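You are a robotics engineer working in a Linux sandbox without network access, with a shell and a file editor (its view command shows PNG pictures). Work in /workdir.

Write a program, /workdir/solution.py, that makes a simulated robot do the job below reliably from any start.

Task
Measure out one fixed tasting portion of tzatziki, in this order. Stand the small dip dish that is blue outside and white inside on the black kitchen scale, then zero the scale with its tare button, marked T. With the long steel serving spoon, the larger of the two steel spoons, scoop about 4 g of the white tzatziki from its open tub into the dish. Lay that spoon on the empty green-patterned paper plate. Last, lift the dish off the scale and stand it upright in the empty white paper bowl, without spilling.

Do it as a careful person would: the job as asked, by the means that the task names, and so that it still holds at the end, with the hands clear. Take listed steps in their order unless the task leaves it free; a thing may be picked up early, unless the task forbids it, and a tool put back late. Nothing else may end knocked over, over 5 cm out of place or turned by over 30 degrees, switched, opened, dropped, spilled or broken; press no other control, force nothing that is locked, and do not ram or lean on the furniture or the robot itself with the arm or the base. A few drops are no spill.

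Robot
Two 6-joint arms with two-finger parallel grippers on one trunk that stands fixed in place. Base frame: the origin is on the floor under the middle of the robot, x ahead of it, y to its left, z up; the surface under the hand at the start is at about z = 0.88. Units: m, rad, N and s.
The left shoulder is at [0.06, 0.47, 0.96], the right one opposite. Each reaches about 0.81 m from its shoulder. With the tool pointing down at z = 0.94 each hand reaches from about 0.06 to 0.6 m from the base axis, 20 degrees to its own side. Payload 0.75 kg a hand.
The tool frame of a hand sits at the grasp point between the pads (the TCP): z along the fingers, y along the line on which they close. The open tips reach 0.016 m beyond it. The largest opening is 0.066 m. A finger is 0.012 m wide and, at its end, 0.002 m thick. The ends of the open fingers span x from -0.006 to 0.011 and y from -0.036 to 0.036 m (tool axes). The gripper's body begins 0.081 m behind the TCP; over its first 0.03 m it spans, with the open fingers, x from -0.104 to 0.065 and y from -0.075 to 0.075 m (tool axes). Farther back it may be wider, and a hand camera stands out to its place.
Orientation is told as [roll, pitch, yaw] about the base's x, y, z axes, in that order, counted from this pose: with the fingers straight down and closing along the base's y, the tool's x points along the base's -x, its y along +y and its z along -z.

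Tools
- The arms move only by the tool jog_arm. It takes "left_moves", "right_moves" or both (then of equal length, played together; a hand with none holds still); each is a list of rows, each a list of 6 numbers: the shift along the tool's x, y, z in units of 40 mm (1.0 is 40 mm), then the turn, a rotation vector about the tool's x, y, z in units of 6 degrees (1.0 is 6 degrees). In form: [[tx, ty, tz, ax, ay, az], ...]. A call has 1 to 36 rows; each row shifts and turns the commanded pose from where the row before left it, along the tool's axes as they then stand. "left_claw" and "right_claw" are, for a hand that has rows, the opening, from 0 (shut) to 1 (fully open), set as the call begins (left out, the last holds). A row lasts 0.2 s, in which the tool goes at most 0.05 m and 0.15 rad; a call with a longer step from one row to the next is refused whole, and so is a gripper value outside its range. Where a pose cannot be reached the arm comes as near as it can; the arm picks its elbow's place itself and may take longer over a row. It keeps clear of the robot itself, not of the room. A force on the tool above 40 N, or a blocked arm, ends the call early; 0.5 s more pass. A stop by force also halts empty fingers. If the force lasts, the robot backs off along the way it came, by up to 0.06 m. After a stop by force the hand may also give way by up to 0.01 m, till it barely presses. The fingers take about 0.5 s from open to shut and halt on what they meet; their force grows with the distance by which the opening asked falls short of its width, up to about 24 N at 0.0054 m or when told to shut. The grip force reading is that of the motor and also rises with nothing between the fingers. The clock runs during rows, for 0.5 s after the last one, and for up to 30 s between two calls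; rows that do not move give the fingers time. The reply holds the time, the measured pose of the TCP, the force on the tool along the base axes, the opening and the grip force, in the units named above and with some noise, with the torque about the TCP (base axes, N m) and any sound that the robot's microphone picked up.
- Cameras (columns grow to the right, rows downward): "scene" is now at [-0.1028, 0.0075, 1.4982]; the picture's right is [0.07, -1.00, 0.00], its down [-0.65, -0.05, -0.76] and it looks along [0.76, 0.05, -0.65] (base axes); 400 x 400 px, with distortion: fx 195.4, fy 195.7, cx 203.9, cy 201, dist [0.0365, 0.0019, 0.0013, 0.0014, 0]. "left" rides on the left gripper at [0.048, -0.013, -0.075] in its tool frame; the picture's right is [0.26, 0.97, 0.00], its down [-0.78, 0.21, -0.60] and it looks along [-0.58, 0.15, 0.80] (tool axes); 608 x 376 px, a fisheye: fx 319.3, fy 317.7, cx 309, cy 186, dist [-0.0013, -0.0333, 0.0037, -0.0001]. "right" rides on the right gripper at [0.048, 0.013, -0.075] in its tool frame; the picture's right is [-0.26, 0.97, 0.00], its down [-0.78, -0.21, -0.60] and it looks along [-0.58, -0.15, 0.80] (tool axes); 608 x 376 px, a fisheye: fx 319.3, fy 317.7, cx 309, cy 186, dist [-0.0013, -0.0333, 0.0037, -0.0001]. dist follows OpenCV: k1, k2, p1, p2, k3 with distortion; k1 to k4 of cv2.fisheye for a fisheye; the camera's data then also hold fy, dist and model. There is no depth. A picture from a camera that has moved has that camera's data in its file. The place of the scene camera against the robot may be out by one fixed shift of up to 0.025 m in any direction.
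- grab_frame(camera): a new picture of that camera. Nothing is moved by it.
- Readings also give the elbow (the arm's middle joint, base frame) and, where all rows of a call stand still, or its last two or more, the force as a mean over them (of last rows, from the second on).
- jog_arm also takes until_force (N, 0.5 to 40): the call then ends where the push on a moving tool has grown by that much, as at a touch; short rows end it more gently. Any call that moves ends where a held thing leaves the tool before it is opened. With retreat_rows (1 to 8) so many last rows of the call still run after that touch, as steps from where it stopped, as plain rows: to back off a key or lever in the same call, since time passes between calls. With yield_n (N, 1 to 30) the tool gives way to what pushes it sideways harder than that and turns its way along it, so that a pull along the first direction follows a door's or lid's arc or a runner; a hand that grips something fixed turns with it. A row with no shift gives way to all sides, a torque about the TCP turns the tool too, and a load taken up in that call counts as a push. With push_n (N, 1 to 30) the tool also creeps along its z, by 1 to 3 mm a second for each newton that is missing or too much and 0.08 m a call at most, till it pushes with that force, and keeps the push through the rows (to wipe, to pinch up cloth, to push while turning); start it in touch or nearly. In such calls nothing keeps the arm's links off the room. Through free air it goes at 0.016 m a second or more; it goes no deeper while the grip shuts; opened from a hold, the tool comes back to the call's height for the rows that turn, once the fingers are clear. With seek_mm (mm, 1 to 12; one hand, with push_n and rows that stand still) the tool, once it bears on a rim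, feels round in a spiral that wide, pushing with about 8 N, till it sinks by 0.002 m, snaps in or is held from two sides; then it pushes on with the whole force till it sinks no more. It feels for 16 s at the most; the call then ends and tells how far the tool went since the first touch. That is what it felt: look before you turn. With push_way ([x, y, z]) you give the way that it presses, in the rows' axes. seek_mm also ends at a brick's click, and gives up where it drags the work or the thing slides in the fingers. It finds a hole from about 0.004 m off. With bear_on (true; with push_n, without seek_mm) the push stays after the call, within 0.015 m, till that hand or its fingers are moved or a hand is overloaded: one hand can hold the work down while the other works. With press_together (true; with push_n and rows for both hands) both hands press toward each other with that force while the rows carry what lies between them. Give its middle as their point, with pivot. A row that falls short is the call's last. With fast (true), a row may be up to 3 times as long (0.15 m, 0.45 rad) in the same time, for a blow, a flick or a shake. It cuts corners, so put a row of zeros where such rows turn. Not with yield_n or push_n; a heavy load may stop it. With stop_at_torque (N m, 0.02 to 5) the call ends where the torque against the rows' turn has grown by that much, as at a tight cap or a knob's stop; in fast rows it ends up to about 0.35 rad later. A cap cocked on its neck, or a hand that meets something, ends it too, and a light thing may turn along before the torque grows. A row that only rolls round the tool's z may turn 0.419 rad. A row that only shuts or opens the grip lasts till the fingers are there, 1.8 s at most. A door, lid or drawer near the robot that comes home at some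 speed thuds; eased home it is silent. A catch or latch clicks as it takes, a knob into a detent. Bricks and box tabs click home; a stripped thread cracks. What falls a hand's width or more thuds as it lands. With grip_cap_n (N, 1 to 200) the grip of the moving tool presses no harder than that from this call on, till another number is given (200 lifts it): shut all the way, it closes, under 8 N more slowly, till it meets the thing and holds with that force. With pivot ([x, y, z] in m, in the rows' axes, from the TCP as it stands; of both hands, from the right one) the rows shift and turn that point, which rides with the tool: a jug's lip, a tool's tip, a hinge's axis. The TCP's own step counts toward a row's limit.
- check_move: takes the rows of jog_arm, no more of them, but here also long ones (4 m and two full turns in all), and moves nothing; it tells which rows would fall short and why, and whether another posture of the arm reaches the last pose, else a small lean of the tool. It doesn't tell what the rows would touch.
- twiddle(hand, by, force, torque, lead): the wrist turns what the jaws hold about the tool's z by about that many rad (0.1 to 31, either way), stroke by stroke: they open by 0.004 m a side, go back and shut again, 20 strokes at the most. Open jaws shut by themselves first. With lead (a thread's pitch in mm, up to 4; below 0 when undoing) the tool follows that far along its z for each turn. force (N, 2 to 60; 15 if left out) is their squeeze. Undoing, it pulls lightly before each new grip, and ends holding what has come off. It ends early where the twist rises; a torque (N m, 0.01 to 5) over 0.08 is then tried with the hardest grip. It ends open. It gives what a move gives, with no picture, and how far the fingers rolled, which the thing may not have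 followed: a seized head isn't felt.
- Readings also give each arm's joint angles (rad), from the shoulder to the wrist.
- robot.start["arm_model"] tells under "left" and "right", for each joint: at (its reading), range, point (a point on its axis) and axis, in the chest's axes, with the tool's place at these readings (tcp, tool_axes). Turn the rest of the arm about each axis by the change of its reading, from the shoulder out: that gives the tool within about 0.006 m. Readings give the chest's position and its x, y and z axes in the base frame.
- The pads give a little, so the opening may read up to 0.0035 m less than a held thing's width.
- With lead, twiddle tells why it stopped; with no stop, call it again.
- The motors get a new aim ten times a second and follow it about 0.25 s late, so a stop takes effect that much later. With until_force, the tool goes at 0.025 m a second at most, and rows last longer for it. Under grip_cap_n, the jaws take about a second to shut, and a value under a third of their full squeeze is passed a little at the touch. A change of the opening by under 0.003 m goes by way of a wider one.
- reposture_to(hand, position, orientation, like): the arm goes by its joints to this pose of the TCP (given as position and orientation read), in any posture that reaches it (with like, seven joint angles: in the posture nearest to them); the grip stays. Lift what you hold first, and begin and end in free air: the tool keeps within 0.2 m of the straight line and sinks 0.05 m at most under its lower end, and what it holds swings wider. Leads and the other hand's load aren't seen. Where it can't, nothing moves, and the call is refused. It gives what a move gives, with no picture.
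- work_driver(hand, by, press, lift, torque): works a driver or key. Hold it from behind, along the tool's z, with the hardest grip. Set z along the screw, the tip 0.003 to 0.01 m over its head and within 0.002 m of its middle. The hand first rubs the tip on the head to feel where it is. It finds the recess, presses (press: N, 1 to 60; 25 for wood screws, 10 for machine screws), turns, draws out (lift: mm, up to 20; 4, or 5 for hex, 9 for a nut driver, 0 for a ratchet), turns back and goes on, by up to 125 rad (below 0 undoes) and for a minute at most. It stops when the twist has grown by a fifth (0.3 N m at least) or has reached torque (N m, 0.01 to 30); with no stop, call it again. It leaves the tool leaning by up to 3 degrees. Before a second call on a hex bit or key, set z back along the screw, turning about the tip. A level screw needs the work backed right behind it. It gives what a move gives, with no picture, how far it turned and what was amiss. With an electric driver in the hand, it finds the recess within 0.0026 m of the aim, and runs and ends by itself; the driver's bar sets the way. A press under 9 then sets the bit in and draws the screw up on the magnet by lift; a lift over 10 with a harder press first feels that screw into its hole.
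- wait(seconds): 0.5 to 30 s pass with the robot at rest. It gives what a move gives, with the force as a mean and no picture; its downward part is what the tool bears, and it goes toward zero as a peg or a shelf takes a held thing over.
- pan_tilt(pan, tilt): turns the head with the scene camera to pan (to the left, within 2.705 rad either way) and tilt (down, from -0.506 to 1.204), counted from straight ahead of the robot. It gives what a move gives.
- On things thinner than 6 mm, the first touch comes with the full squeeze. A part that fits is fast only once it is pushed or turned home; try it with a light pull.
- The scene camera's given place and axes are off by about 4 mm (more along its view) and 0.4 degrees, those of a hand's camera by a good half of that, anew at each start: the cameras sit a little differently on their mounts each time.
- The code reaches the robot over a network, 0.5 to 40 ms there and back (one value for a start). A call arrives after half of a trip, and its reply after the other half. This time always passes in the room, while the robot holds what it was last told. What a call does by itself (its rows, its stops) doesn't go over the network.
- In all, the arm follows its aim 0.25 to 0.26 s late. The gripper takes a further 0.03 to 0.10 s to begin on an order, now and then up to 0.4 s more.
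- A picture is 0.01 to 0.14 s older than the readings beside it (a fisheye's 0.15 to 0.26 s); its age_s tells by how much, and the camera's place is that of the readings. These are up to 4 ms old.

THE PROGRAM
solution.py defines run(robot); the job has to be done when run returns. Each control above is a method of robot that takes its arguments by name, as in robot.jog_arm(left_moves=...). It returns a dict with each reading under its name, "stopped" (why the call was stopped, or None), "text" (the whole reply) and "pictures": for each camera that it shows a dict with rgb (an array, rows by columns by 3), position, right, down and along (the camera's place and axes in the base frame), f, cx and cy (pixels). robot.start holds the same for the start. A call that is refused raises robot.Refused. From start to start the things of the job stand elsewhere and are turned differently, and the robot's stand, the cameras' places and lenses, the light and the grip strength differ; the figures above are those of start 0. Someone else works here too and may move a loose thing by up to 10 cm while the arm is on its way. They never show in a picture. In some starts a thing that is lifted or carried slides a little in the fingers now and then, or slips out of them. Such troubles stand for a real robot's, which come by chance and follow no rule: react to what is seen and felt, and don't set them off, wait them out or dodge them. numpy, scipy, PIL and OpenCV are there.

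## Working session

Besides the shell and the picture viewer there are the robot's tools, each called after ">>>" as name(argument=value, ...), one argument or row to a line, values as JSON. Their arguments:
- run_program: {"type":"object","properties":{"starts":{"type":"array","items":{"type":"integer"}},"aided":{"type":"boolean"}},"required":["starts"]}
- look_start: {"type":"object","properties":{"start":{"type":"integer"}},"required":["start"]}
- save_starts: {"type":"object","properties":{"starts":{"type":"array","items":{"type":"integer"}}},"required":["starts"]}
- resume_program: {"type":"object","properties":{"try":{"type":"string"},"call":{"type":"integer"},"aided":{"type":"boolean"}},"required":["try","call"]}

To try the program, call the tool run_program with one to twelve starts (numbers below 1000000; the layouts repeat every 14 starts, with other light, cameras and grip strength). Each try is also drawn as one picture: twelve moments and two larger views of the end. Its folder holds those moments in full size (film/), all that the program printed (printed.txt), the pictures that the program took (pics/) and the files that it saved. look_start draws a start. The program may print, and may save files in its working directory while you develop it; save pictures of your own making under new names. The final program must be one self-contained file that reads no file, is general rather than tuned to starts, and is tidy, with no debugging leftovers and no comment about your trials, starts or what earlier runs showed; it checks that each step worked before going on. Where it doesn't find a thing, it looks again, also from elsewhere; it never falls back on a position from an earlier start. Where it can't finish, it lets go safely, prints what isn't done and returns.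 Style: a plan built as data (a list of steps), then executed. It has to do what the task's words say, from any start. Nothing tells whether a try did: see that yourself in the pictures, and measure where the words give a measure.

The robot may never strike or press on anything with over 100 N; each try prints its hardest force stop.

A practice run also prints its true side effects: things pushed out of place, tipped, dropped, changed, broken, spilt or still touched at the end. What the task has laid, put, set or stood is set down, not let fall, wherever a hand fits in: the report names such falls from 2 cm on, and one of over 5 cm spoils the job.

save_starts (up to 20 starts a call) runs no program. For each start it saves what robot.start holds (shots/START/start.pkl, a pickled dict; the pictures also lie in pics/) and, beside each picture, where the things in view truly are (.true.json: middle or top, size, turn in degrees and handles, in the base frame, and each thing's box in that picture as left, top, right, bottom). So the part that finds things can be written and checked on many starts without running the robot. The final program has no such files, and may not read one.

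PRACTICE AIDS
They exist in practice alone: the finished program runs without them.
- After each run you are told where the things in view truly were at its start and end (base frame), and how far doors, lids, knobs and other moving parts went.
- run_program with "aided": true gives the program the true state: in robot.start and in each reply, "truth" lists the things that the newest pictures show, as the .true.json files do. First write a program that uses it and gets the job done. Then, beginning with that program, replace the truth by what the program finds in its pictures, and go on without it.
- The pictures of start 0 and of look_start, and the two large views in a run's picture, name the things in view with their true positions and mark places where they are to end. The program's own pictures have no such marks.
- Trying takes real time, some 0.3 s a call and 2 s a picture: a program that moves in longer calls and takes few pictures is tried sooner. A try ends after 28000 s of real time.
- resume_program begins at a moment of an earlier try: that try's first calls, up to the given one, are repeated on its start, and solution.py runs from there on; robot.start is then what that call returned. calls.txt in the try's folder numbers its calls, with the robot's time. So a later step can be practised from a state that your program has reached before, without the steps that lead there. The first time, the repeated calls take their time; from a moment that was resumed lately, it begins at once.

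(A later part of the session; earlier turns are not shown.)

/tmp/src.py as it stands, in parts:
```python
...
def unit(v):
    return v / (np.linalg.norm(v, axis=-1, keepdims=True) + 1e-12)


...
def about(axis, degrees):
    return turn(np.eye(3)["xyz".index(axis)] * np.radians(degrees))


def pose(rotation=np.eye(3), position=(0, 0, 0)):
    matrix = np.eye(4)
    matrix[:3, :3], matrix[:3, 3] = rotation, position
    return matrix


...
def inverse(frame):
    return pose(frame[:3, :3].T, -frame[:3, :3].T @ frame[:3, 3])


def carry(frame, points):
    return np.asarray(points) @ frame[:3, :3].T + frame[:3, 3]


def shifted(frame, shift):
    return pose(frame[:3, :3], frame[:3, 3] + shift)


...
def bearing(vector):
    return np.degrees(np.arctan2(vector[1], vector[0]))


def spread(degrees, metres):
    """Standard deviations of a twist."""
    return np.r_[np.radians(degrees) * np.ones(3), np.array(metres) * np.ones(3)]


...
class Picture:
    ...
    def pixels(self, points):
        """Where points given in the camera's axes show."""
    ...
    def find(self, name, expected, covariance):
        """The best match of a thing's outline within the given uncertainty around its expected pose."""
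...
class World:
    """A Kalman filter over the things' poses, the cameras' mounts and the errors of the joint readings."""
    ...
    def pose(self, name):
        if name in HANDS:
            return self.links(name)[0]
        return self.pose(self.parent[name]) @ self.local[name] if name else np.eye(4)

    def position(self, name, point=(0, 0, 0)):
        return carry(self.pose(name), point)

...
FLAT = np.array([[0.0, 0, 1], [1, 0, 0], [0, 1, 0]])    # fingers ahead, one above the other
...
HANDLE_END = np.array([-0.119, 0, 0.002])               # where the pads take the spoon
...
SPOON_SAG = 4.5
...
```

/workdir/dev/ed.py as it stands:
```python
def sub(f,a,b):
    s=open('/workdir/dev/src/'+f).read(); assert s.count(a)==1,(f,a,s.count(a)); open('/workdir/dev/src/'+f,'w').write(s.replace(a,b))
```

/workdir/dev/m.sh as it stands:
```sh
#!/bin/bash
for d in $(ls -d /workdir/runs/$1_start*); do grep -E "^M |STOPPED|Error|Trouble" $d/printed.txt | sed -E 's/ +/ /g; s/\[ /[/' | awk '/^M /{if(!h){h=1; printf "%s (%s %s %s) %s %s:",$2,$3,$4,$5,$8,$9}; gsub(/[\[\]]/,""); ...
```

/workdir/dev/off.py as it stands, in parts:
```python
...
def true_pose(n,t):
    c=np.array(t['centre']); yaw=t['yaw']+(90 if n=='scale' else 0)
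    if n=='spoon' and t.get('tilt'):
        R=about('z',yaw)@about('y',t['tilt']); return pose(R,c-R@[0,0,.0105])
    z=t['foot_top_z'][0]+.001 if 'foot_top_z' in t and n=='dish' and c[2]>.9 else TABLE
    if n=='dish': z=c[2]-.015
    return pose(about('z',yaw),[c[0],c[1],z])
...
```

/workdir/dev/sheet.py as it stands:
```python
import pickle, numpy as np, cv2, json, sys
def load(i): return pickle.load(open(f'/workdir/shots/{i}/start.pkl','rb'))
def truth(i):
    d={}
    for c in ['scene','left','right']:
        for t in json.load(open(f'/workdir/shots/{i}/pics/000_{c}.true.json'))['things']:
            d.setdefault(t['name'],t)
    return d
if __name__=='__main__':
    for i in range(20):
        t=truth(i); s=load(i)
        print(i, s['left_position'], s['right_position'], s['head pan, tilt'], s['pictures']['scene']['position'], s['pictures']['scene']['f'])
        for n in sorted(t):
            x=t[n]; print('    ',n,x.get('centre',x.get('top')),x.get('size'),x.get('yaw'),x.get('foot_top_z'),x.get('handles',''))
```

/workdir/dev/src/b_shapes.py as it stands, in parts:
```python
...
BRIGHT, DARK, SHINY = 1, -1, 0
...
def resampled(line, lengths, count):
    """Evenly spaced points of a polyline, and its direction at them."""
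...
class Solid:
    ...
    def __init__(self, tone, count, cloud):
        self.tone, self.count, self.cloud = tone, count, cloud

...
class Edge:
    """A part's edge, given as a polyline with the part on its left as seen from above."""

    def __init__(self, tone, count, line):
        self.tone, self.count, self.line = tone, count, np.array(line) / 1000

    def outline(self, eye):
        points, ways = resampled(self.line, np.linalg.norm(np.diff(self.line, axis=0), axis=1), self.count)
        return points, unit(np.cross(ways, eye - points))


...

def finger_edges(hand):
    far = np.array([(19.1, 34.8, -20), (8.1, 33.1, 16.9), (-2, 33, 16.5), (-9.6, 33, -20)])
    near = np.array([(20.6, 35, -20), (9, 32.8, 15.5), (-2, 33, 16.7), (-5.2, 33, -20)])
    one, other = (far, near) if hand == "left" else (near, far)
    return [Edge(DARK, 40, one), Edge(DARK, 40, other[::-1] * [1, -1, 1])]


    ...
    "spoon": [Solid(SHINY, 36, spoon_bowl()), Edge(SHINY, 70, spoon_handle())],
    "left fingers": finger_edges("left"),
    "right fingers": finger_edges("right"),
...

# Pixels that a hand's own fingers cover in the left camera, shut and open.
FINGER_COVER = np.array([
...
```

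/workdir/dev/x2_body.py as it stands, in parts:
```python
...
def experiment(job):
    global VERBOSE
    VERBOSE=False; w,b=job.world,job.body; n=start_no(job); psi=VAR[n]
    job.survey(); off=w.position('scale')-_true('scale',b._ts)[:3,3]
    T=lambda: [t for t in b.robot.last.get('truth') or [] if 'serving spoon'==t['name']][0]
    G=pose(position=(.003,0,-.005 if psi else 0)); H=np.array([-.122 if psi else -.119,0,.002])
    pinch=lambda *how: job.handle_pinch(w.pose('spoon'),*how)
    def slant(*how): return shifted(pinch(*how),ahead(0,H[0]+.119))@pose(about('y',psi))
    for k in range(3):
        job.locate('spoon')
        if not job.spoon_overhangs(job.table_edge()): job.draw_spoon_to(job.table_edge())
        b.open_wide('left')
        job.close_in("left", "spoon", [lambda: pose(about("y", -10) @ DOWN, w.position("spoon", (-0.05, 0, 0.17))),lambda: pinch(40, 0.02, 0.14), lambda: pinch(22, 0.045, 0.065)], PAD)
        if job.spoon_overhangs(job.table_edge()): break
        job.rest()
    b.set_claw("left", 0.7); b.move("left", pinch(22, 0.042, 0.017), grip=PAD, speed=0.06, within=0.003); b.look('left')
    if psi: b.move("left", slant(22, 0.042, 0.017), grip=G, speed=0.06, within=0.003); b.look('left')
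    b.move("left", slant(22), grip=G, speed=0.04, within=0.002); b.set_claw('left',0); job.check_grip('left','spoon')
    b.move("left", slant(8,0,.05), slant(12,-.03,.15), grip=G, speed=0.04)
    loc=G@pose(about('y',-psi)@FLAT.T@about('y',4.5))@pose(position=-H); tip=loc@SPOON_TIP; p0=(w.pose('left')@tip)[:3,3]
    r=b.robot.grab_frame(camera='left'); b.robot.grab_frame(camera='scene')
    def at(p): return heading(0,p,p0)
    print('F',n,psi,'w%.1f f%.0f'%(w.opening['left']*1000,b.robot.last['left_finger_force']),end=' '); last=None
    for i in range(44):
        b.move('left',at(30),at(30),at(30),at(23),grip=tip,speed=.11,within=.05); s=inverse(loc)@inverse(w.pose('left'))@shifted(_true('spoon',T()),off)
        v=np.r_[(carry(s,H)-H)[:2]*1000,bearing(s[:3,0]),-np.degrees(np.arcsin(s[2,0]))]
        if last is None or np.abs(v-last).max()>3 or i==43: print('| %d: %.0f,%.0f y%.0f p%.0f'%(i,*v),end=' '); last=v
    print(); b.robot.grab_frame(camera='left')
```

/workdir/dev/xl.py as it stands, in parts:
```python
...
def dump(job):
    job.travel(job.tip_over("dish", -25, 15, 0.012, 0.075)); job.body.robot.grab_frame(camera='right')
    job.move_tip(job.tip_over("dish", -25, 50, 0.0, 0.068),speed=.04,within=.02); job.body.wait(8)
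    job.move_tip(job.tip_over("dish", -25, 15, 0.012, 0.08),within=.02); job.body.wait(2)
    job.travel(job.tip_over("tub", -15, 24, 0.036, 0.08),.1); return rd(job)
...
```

View /workdir/view/a.png

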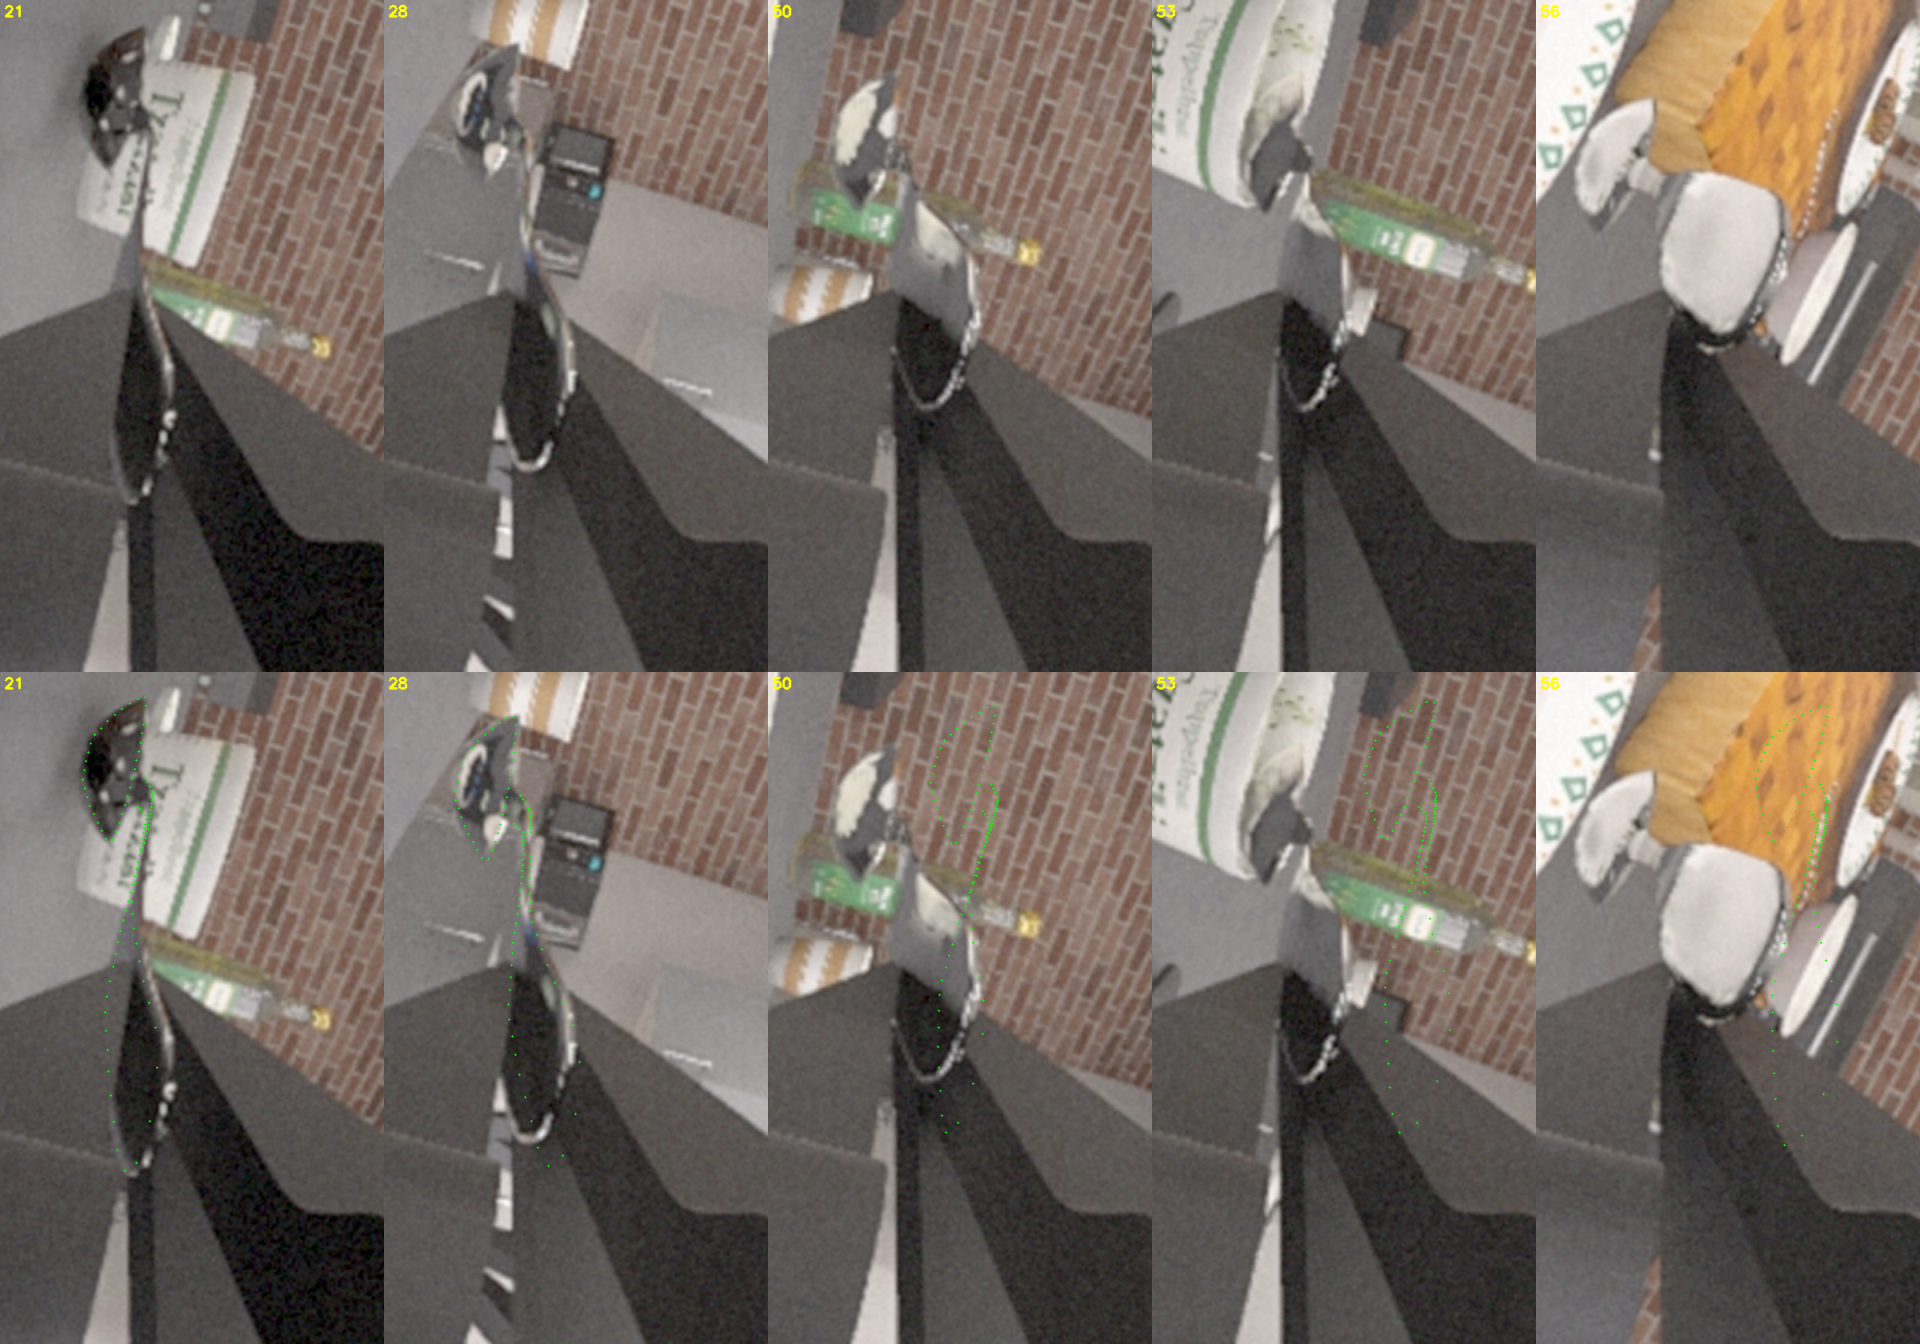

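```bash
cd /workdir/dev; ls ../runs/050_start1 ../runs/050_start1/pics | head -60; cat ../runs/050_start1/pics/$(ls ../runs/050_start1/pics | grep left.json | tail -1); ./m.sh 050; ./m.sh 051; ./m.sh 052; grep "^M " ../runs/050_start1/printed.txt | head -3; for r in 039 047 049; do ls -d ../runs/${r}_*; done | xargs -n1 basename | tr '\n' ' '
```

```text
../runs/050_start1:
calls.txt
film
film.png
log.pkl
pics
printed.txt
solution.py
state_0.pkl
state_5.pkl
strip.png

../runs/050_start1/pics:
000_left.json
000_left.png
000_right.json
000_right.png
000_scene.json
000_scene.png
004_scene.json
004_scene.png
005_left.json
005_left.png
006_right.json
006_right.png
007_scene.json
007_scene.png
008_scene.json
008_scene.png
011_left.json
011_left.png
014_left.json
014_left.png
016_left.json
016_left.png
019_left.json
019_left.png
024_left.json
024_left.png
025_right.json
025_right.png
026_scene.json
026_scene.png
030_left.json
030_left.png
031_right.json
031_right.png
035_left.json
035_left.png
039_left.json
039_left.png
045_left.json
045_left.png
051_left.json
051_left.png
065_left.json
065_left.png
{"position": [0.2263, 0.164, 1.0273], "right": [0.2493, 0.205, 0.9465], "down": [-0.7851, -0.5295, 0.3214], "along": [0.567, -0.8231, 0.0289], "f": 319.3, "cx": 309.0, "cy": 186.0, "fy": 317.7, "dist": [-0.0013, -0.0333, 0.0037, -0.0001], "model": "fisheye", "age_s": 0.231}1 (-3 -119 start) f33.0 h: | -5,0 y0 p0 | -6,2 y0 p0 | 0,3 y0 p0 | 3,-10 y1 p4 | -11,1 y0 p0 < STOPPED 54 stopped in row 22 (left hand): the held thing left the too> < raise Trouble(f"the {hand} arm didn't finish its move ({stopped})")> <<run_path>.Trouble: the left arm didn't finish its move (stopped in ro>
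12 (3 -119 start) f33.2 h: | 2,2 y0 p0 | 3,0 y0 p0 | 0,2 y0 p0 | 1,8 y-4 p4 | 14,2 y0 p0 | 13,-0 y0 p0 | 3,14 y-6 p4 | 14,1 y0 p0
14 (3 -119 start) f32.4 h: | 6,0 y0 p0 | 5,0 y0 p0 | 0,3 y0 p0 | 3,8 y-3 p5 < STOPPED 44 stopped in row 7 (left hand): the held thing left the tool> < raise Trouble(f"the {hand} arm didn't finish its move ({stopped})")> <<run_path>.Trouble: the left arm didn't finish its move (stopped in ro>
2 (-3 -119 start) f33.0 h: | -3,2 y0 p0 | -4,2 y0 p0 | 0,3 y0 p0 | 4,0 y-2 p5 | 8,2 y0 p0 | 8,1 y0 p0 | 4,9 y-8 p4 | 13,0 y0 p0
3 (0 -119 start) f33.4 h: | -0,2 y0 p0 | -2,1 y0 p0 | 0,1 y0 p0 | 1,1 y-0 p4 | 3,1 y0 p0 | 2,-0 y0 p0 | 2,2 y0 p4 | 5,2 y0 p0
5 (3 -108 start) f32.8 h: | 4,1 y0 p0 | 5,0 y0 p0 | 0,5 y0 p0 | 5,7 y0 p5 | 12,0 y0 p0 | 13,0 y0 p0 | 7,17 y-2 p5 < STOPPED 68 stopped in row 5 (left hand): the held thing left the tool> < raise Trouble(f"the {hand} arm didn't finish its move ({stopped})")> <<run_path>.Trouble: the left arm didn't finish its move (stopped in ro>
6 (-2 -108 start) f21.8 h: | -1,-1 y0 p0 | 1,-0 y0 p0 | 0,3 y0 p0 | 4,1 y-2 p6 | 1,-0 y0 p0 | 3,1 y0 p0 | 5,5 y-4 p6 | 5,-1 y0 p0
7 (-7 -119 start) f29.2 h: | -5,2 y0 p0 | -4,2 y0 p0 | 0,4 y0 p0 | 3,-5 y-0 p4 | -2,1 y0 p0 | -2,2 y0 p0 | 4,-2 y-0 p4 | -1,-1 y0 p0
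1 (3 -119 6) w2.7 f7.4: | -1,4 y3 p7 | -2,4 y3 p7 | -2,5 y3 p6 | -1,5 y3 p6 | -1,6 y4 p6 | -0,8 y3 p7 | 0,13 y3 p7
12 (3 -119 6) w2.5 f8.7: | 2,2 y-0 p6 | 1,3 y1 p6 | -3,2 y2 p7 | -3,2 y2 p7 | -0,2 y-0 p6 | -1,-0 y0 p6 | -0,2 y0 p6
13 (3 -119 15) w2.4 f11.6: | 3,7 y0 p6 | 3,9 y-1 p6 | 3,12 y-3 p6 | 3,13 y-3 p6 | 4,13 y-3 p6 | 6,19 y-5 p6 | 6,21 y-5 p6
14 (3 -119 6) w2.3 f9.0: | 2,4 y-0 p6 | 3,6 y-0 p7 | 1,5 y0 p6 | 1,4 y-0 p6 | 2,8 y-1 p6 | 2,1 y-1 p6 | 1,-0 y-4 p6
15 (3 -119 15) w2.0 f16.5: | 0,4 y-0 p5 | 1,2 y0 p5 | 1,3 y1 p5 | 0,5 y-0 p5 | 1,6 y-0 p5 | 2,7 y-0 p5 | 1,6 y-0 p5
18 (3 -119 15) w2.2 f15.9: | 2,4 y-1 p6 | 2,4 y-0 p5 | -1,0 y-2 p6 | -1,-3 y0 p6 | -1,-1 y-0 p6 | -0,-0 y-0 p6 | -0,-4 y-1 p6
2 (3 -119 10) w2.4 f10.0: | 4,3 y1 p6 | 3,6 y2 p6 | 3,18 y-0 p8 < STOPPED 50 stopped in row 22 (left hand): the held thing left the too> < raise Trouble(f"the {hand} arm didn't finish its move ({stopped})")> <<run_path>.Trouble: the left arm didn't finish its move (stopped in ro>
3 (3 -119 10) w2.2 f10.7: | -1,-1 y1 p7 | -0,-0 y1 p7 | -1,1 y2 p7 | -1,1 y2 p6 | -0,0 y4 p6 | -0,2 y4 p6 | 0,3 y4 p5
5 (3 -119 10) w2.3 f10.6: | 2,2 y0 p7 | 2,4 y1 p7 | 1,-10 y-1 p8 | 1,-11 y-0 p5 | 2,-10 y-2 p6 | 2,-12 y-2 p6 | 2,-12 y-3 p6
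1 (-1 -119 200) w1.9 f33.2: | 4,3 y-1 p4 | 5,8 y-2 p4 | 6,16 y-5 p4 | 6,17 y-4 p4 | 6,16 y-3 p4
12 (-1 -119 200) w1.9 f33.6: | 2,-0 y-1 p5 | 5,18 y-8 p6 <F 12 17/1 18/1 18/1 STOPPED 51 stopped in row 6 (left hand): the held > < raise Trouble(f"the {hand} arm didn't finish its move ({stopped})")> <<run_path>.Trouble: the left arm didn't finish its move (stopped in ro>
 < raise Trouble(f"the {hand} arm fell short")> <<run_path>.Trouble: the left arm fell short>
14 (-1 -119 200) w1.8 f33.3: | 3,1 y-1 p5 | 4,15 y-6 p4 <F 14 14/2 15/2 16/4 16/4 19/5 STOPPED 55 stopped in row 7 (left hand):> < raise Trouble(f"the {hand} arm didn't finish its move ({stopped})")> <<run_path>.Trouble: the left arm didn't finish its move (stopped in ro>
 < raise Trouble("the spoon isn't where it was")> <<run_path>.Trouble: the spoon isn't where it was>
 < raise Trouble("the spoon isn't where it was")> <<run_path>.Trouble: the spoon isn't where it was>
2 (0 -100 200) w1.7 f32.5: | 2,-0 y-2 p6 | 2,4 y-7 p6 <F 2 6/-8 5/-8 5/-8 8/-4 9/-3 8/-2 7/-2 8/-1 8/-0 13/2 12/2 13/3 STOPPE> < raise Trouble(f"the {hand} arm didn't finish its move ({stopped})")> <<run_path>.Trouble: the left arm didn't finish its move (stopped in ro>
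 < raise Trouble(f"the {name} isn't in the fingers")> <<run_path>.Trouble: the spoon isn't in the fingers>
 < raise Trouble(f"the {name} isn't in the fingers")> <<run_path>.Trouble: the spoon isn't in the fingers>
M 1 -3 -119 start t37 w1.9 f33.0 h [ 2.9 -5.4  0.5] yaw -0.1 pitch 3.7
M 1 -3 -119 wait t53 w1.9 f32.9 h [ 2.5 -6.2  2. ] yaw 0.1 pitch 3.9
M 1 -3 -119 steep still 62 t73 w1.5 f32.8 h [  2.9 -11.1   1.5] yaw 1.7 pitch 4.3
039_start10 039_start11 039_start4 039_start5 039_start6 039_start7 047_start12 047_start13 047_start14 047_start15 047_start16 047_start17 047_start18 047_start8 047_start9 049_start1 049_start12 049_start14 049_start2 049_start3 049_start5 049_start6 049_start7 
```

```bash
cd /workdir/dev; cat > w2.py <<'E'
from off import *
D=[]
for b in ['039','047','049','050','051','052']:
  for d in sorted(glob.glob(f'/workdir/runs/{b}_start*'),key=lambda d:int(d.split('start')[1])):
    L=pickle.load(open(d+'/log.pkl','rb')); w=World(load(int(d.split('start')[1])%14))
    for h,c in pickle.load(open(glob.glob(d+'/state_*.pkl')[0],'rb'))['chains'].items(): w.chains[h].__dict__.update(c)
    seq=[]
    for i,r in enumerate(L):
        w.__dict__.update(pickle.loads(r['before'])); t=r['truth'].get('serving spoon'); ts=r['truth'].get('kitchen scale')
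        if ts and 'scale' in w.local: off=w.position('scale')-true_pose('scale',ts)[:3,3]
        if r['view']=='left' and w.parent.get('spoon') and t and w.opening['left']<.005:
            seq.append(dict(i=i,data=r['data'],state=r['before'],true=inverse(w.pose('left'))@shifted(true_pose('spoon',t),off)))
    print(d[-11:],len(seq),end='; ')
    if seq: D.append((d.split('/')[-1],{h:dict(c.__dict__) for h,c in w.chains.items()},seq))
pickle.dump(D,open('/tmp/held.pkl','wb'))
E
python3 w2.py
```

```text
/039_start4 7; /039_start5 7; /039_start6 7; /039_start7 7; 039_start10 9; 039_start11 7; /047_start8 7; /047_start9 7; 047_start12 7; 047_start13 6; 047_start14 6; 047_start15 7; 047_start16 7; 047_start17 7; 047_start18 6; /049_start1 2; /049_start2 1; /049_start3 2; /049_start5 2; /049_start6 2; /049_start7 2; 049_start12 2; 049_start14 2; /050_start1 2; /050_start2 2; /050_start3 2; /050_start5 2; /050_start6 2; /050_start7 2; 050_start12 2; 050_start14 2; /051_start1 2; /051_start2 2; /051_start3 2; /051_start5 2; 051_start12 2; 051_start13 2; 051_start14 2; 051_start15 2; 051_start18 2; /052_start1 2; /052_start2 2; /052_start3 0; /052_start5 0; 052_start12 2; 052_start13 0; 052_start14 2; 052_start15 0; 052_start18 0; 
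```

```bash
cd /workdir/dev; cat > w3.py <<'E'
from off import *
D=pickle.load(open('/tmp/held.pkl','rb')); w=World(load(0))
def f(S):
    S=pose(FLAT)@S; h=carry(S,HANDLE_END)*1000
    return np.r_[h,bearing(S[:3,0]),-np.degrees(np.arcsin(S[2,0]))]
ims=[]
for name,ch,seq in D:
    for s in seq:
        w.__dict__.update(pickle.loads(s['state']))
        t=f(s['true']); pic=Picture(s['data'])
        g=(255*(s['data']['rgb']/255.)**.6).astype(np.uint8)
        im=cv2.resize(g[150:250,280:360],None,fx=2,fy=2,interpolation=cv2.INTER_CUBIC)
        cv2.putText(im,name[1:3]+'s'+name.split('start')[1]+' %d'%s['i'],(2,12),0,.4,(255,255,0),1)
        cv2.putText(im,'%.0f,%.0f'%(t[0],t[1]),(110,192),0,.45,(0,255,255),1)
        ims.append(im)
ims=ims[:108]
while len(ims)%12: ims.append(ims[0]*0)
cv2.imwrite('/workdir/view/a.png',np.vstack([np.hstack(ims[i:i+12]) for i in range(0,len(ims),12)])[...,::-1])
E
python3 w3.py
```

```text
(no output)
```

View /workdir/view/a.png

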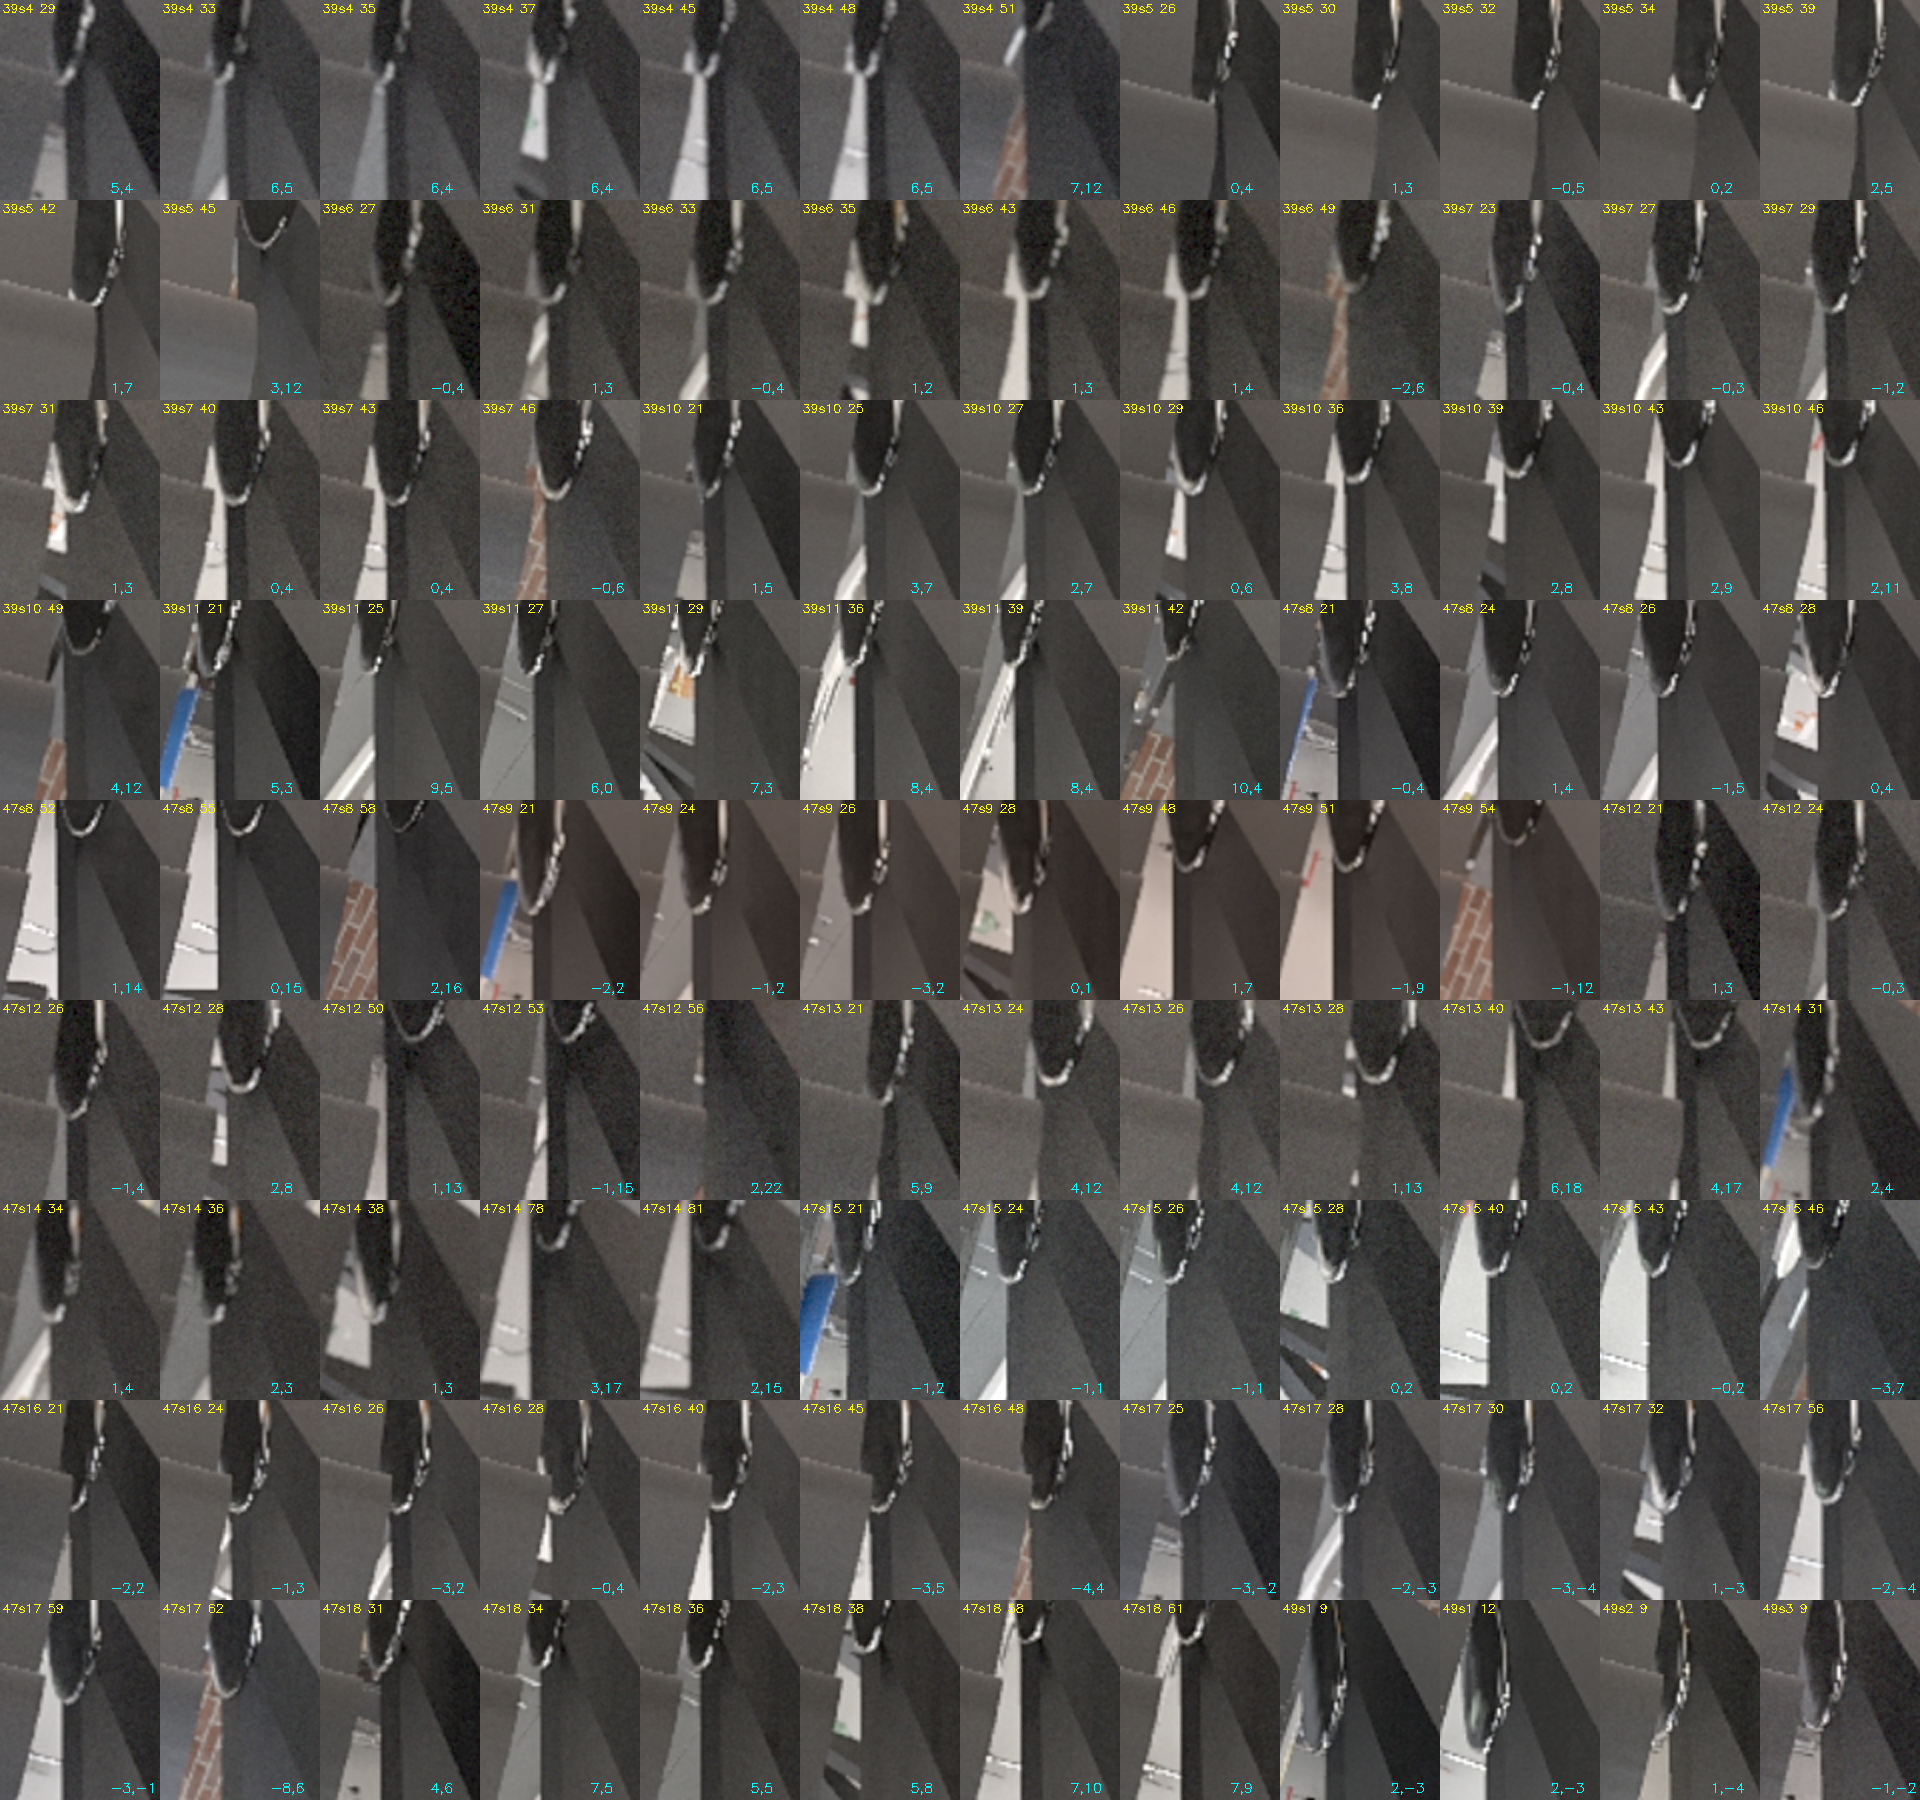

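```bash
cd /workdir/dev; cp -r src src_old2; python3 - <<'E'
from ed import sub
sub('src/b_shapes.py','''    def __init__(self, tone, count, line):
        self.tone, self.count, self.line = tone, count, np.array(line) / 1000

    def outline(self, eye):
        points, ways = resampled(self.line, np.linalg.norm(np.diff(self.line, axis=0), axis=1), self.count)
        return points, unit(np.cross(ways, eye - points))
''','''    def __init__(self, tone, count, line, margin=0.0):
        self.tone, self.count, self.line, self.margin = tone, count, np.array(line) / 1000, margin / 1000

    def outline(self, eye):
        points, ways = resampled(self.line, np.linalg.norm(np.diff(self.line, axis=0), axis=1), self.count)
        normals = unit(np.cross(ways, eye - points))
        return points + self.margin * normals, normals
''')
sub('src/b_shapes.py','''def finger_edges(hand):''','''def handle_gleam():
    """Both sides of the bright line round the handle's end, as the hand that holds it sees it."""
    side = [(-105, 8, 1.4), (-125, 8.1, 1.4), (-129, 7.4, 1.4), (-131.3, 6.4, 1.4)]
    end = [(-131.3, 6.4, 1.4), (-133.2, 4.4, 1.4), (-134.3, 2, 1.4), (-134.3, -2, 1.4), (-133.2, -4.4, 1.4)]
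    return [Edge(tone, 15, line, 0.4 * tone) for line in (side, end) for tone in (BRIGHT, DARK)]


def finger_edges(hand):''')
sub('src/b_shapes.py','''    "left fingers":''','''    "handle": handle_gleam(),
    "left fingers":''')
E
cat ed.py; cat > w4.py <<'E'
from off import *
D=pickle.load(open('/tmp/held.pkl','rb')); w=World(load(0))
def f(S):
    S=pose(FLAT)@S; h=carry(S,HANDLE_END)*1000
    return np.r_[h,bearing(S[:3,0]),-np.degrees(np.arcsin(S[2,0]))]
ims=[]
for name,ch,seq in D:
    for s in seq:
        st=pickle.loads(s['state']); cam=st['local']['left camera']
        S=pose(FLAT.T@about('y',SPOON_SAG),[.003+.004,0,0])@pose(position=-HANDLE_END)
        lever=np.eye(6); lever[3:,:3]=np.cross(np.eye(3),S[:3,3]).T
        C=lever@np.diag(spread([1,3,4],[.007,.001,.002])**2)@lever.T; R=np.kron(np.eye(2),cam[:3,:3].T)
        pic=Picture(s['data']); g=pic.find('handle',inverse(cam)@S,R@C@R.T)
        t=f(s['true']); e=f(cam@g.frame)
        gm=(255*(s['data']['rgb']/255.)**.6).astype(np.uint8)
        im=cv2.resize(gm[150:250,280:360],None,fx=2,fy=2,interpolation=cv2.INTER_CUBIC)
        for u in pic.pixels(carry(g.frame,outline('handle',g.frame)[0])): 
            x,y=np.int32((u-[280,150]+.5)*2)
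            if 0<=x<160 and 0<=y<200: im[y,x]=(0,255,0)
        cv2.putText(im,name[1:3]+'s'+name.split('start')[1]+' %.2f'%g.support,(2,12),0,.4,(255,255,0),1)
        cv2.putText(im,'%.0f,%.0f'%(t[0],t[1]),(110,192),0,.45,(0,255,255),1)
        cv2.putText(im,'%.0f,%.1f,%.1f'%tuple(e[:3]),(2,192),0,.45,(0,255,0),1)
        ims.append(im)
ims=ims[:108] if len(sys.argv)<2 else ims[104:]
while len(ims)%12: ims.append(ims[0]*0)
cv2.imwrite('/workdir/view/a.png',np.vstack([np.hstack(ims[i:i+12]) for i in range(0,len(ims),12)])[...,::-1])
E
python3 w4.py
```

```text
def sub(f,a,b):
    s=open('/workdir/dev/src/'+f).read(); assert s.count(a)==1,(f,a,s.count(a)); open('/workdir/dev/src/'+f,'w').write(s.replace(a,b))Traceback (most recent call last):
  File "<stdin>", line 2, in <module>
  File "/workdir/dev/ed.py", line 2, in sub
    s=open('/workdir/dev/src/'+f).read(); assert s.count(a)==1,(f,a,s.count(a)); open('/workdir/dev/src/'+f,'w').write(s.replace(a,b))
      ~~~~^^^^^^^^^^^^^^^^^^^^^^^
FileNotFoundError: [Errno 2] No such file or directory: '/workdir/dev/src/src/b_shapes.py'
Traceback (most recent call last):
  File "/workdir/dev/w4.py", line 13, in <module>
    pic=Picture(s['data']); g=pic.find('handle',inverse(cam)@S,R@C@R.T)
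                              ~~~~~~~~^^^^^^^^^^^^^^^^^^^^^^^^^^^^^^^^^
  File "SRC", line 394, in find
  File "SRC", line 236, in outline
KeyError: 'handle'
```

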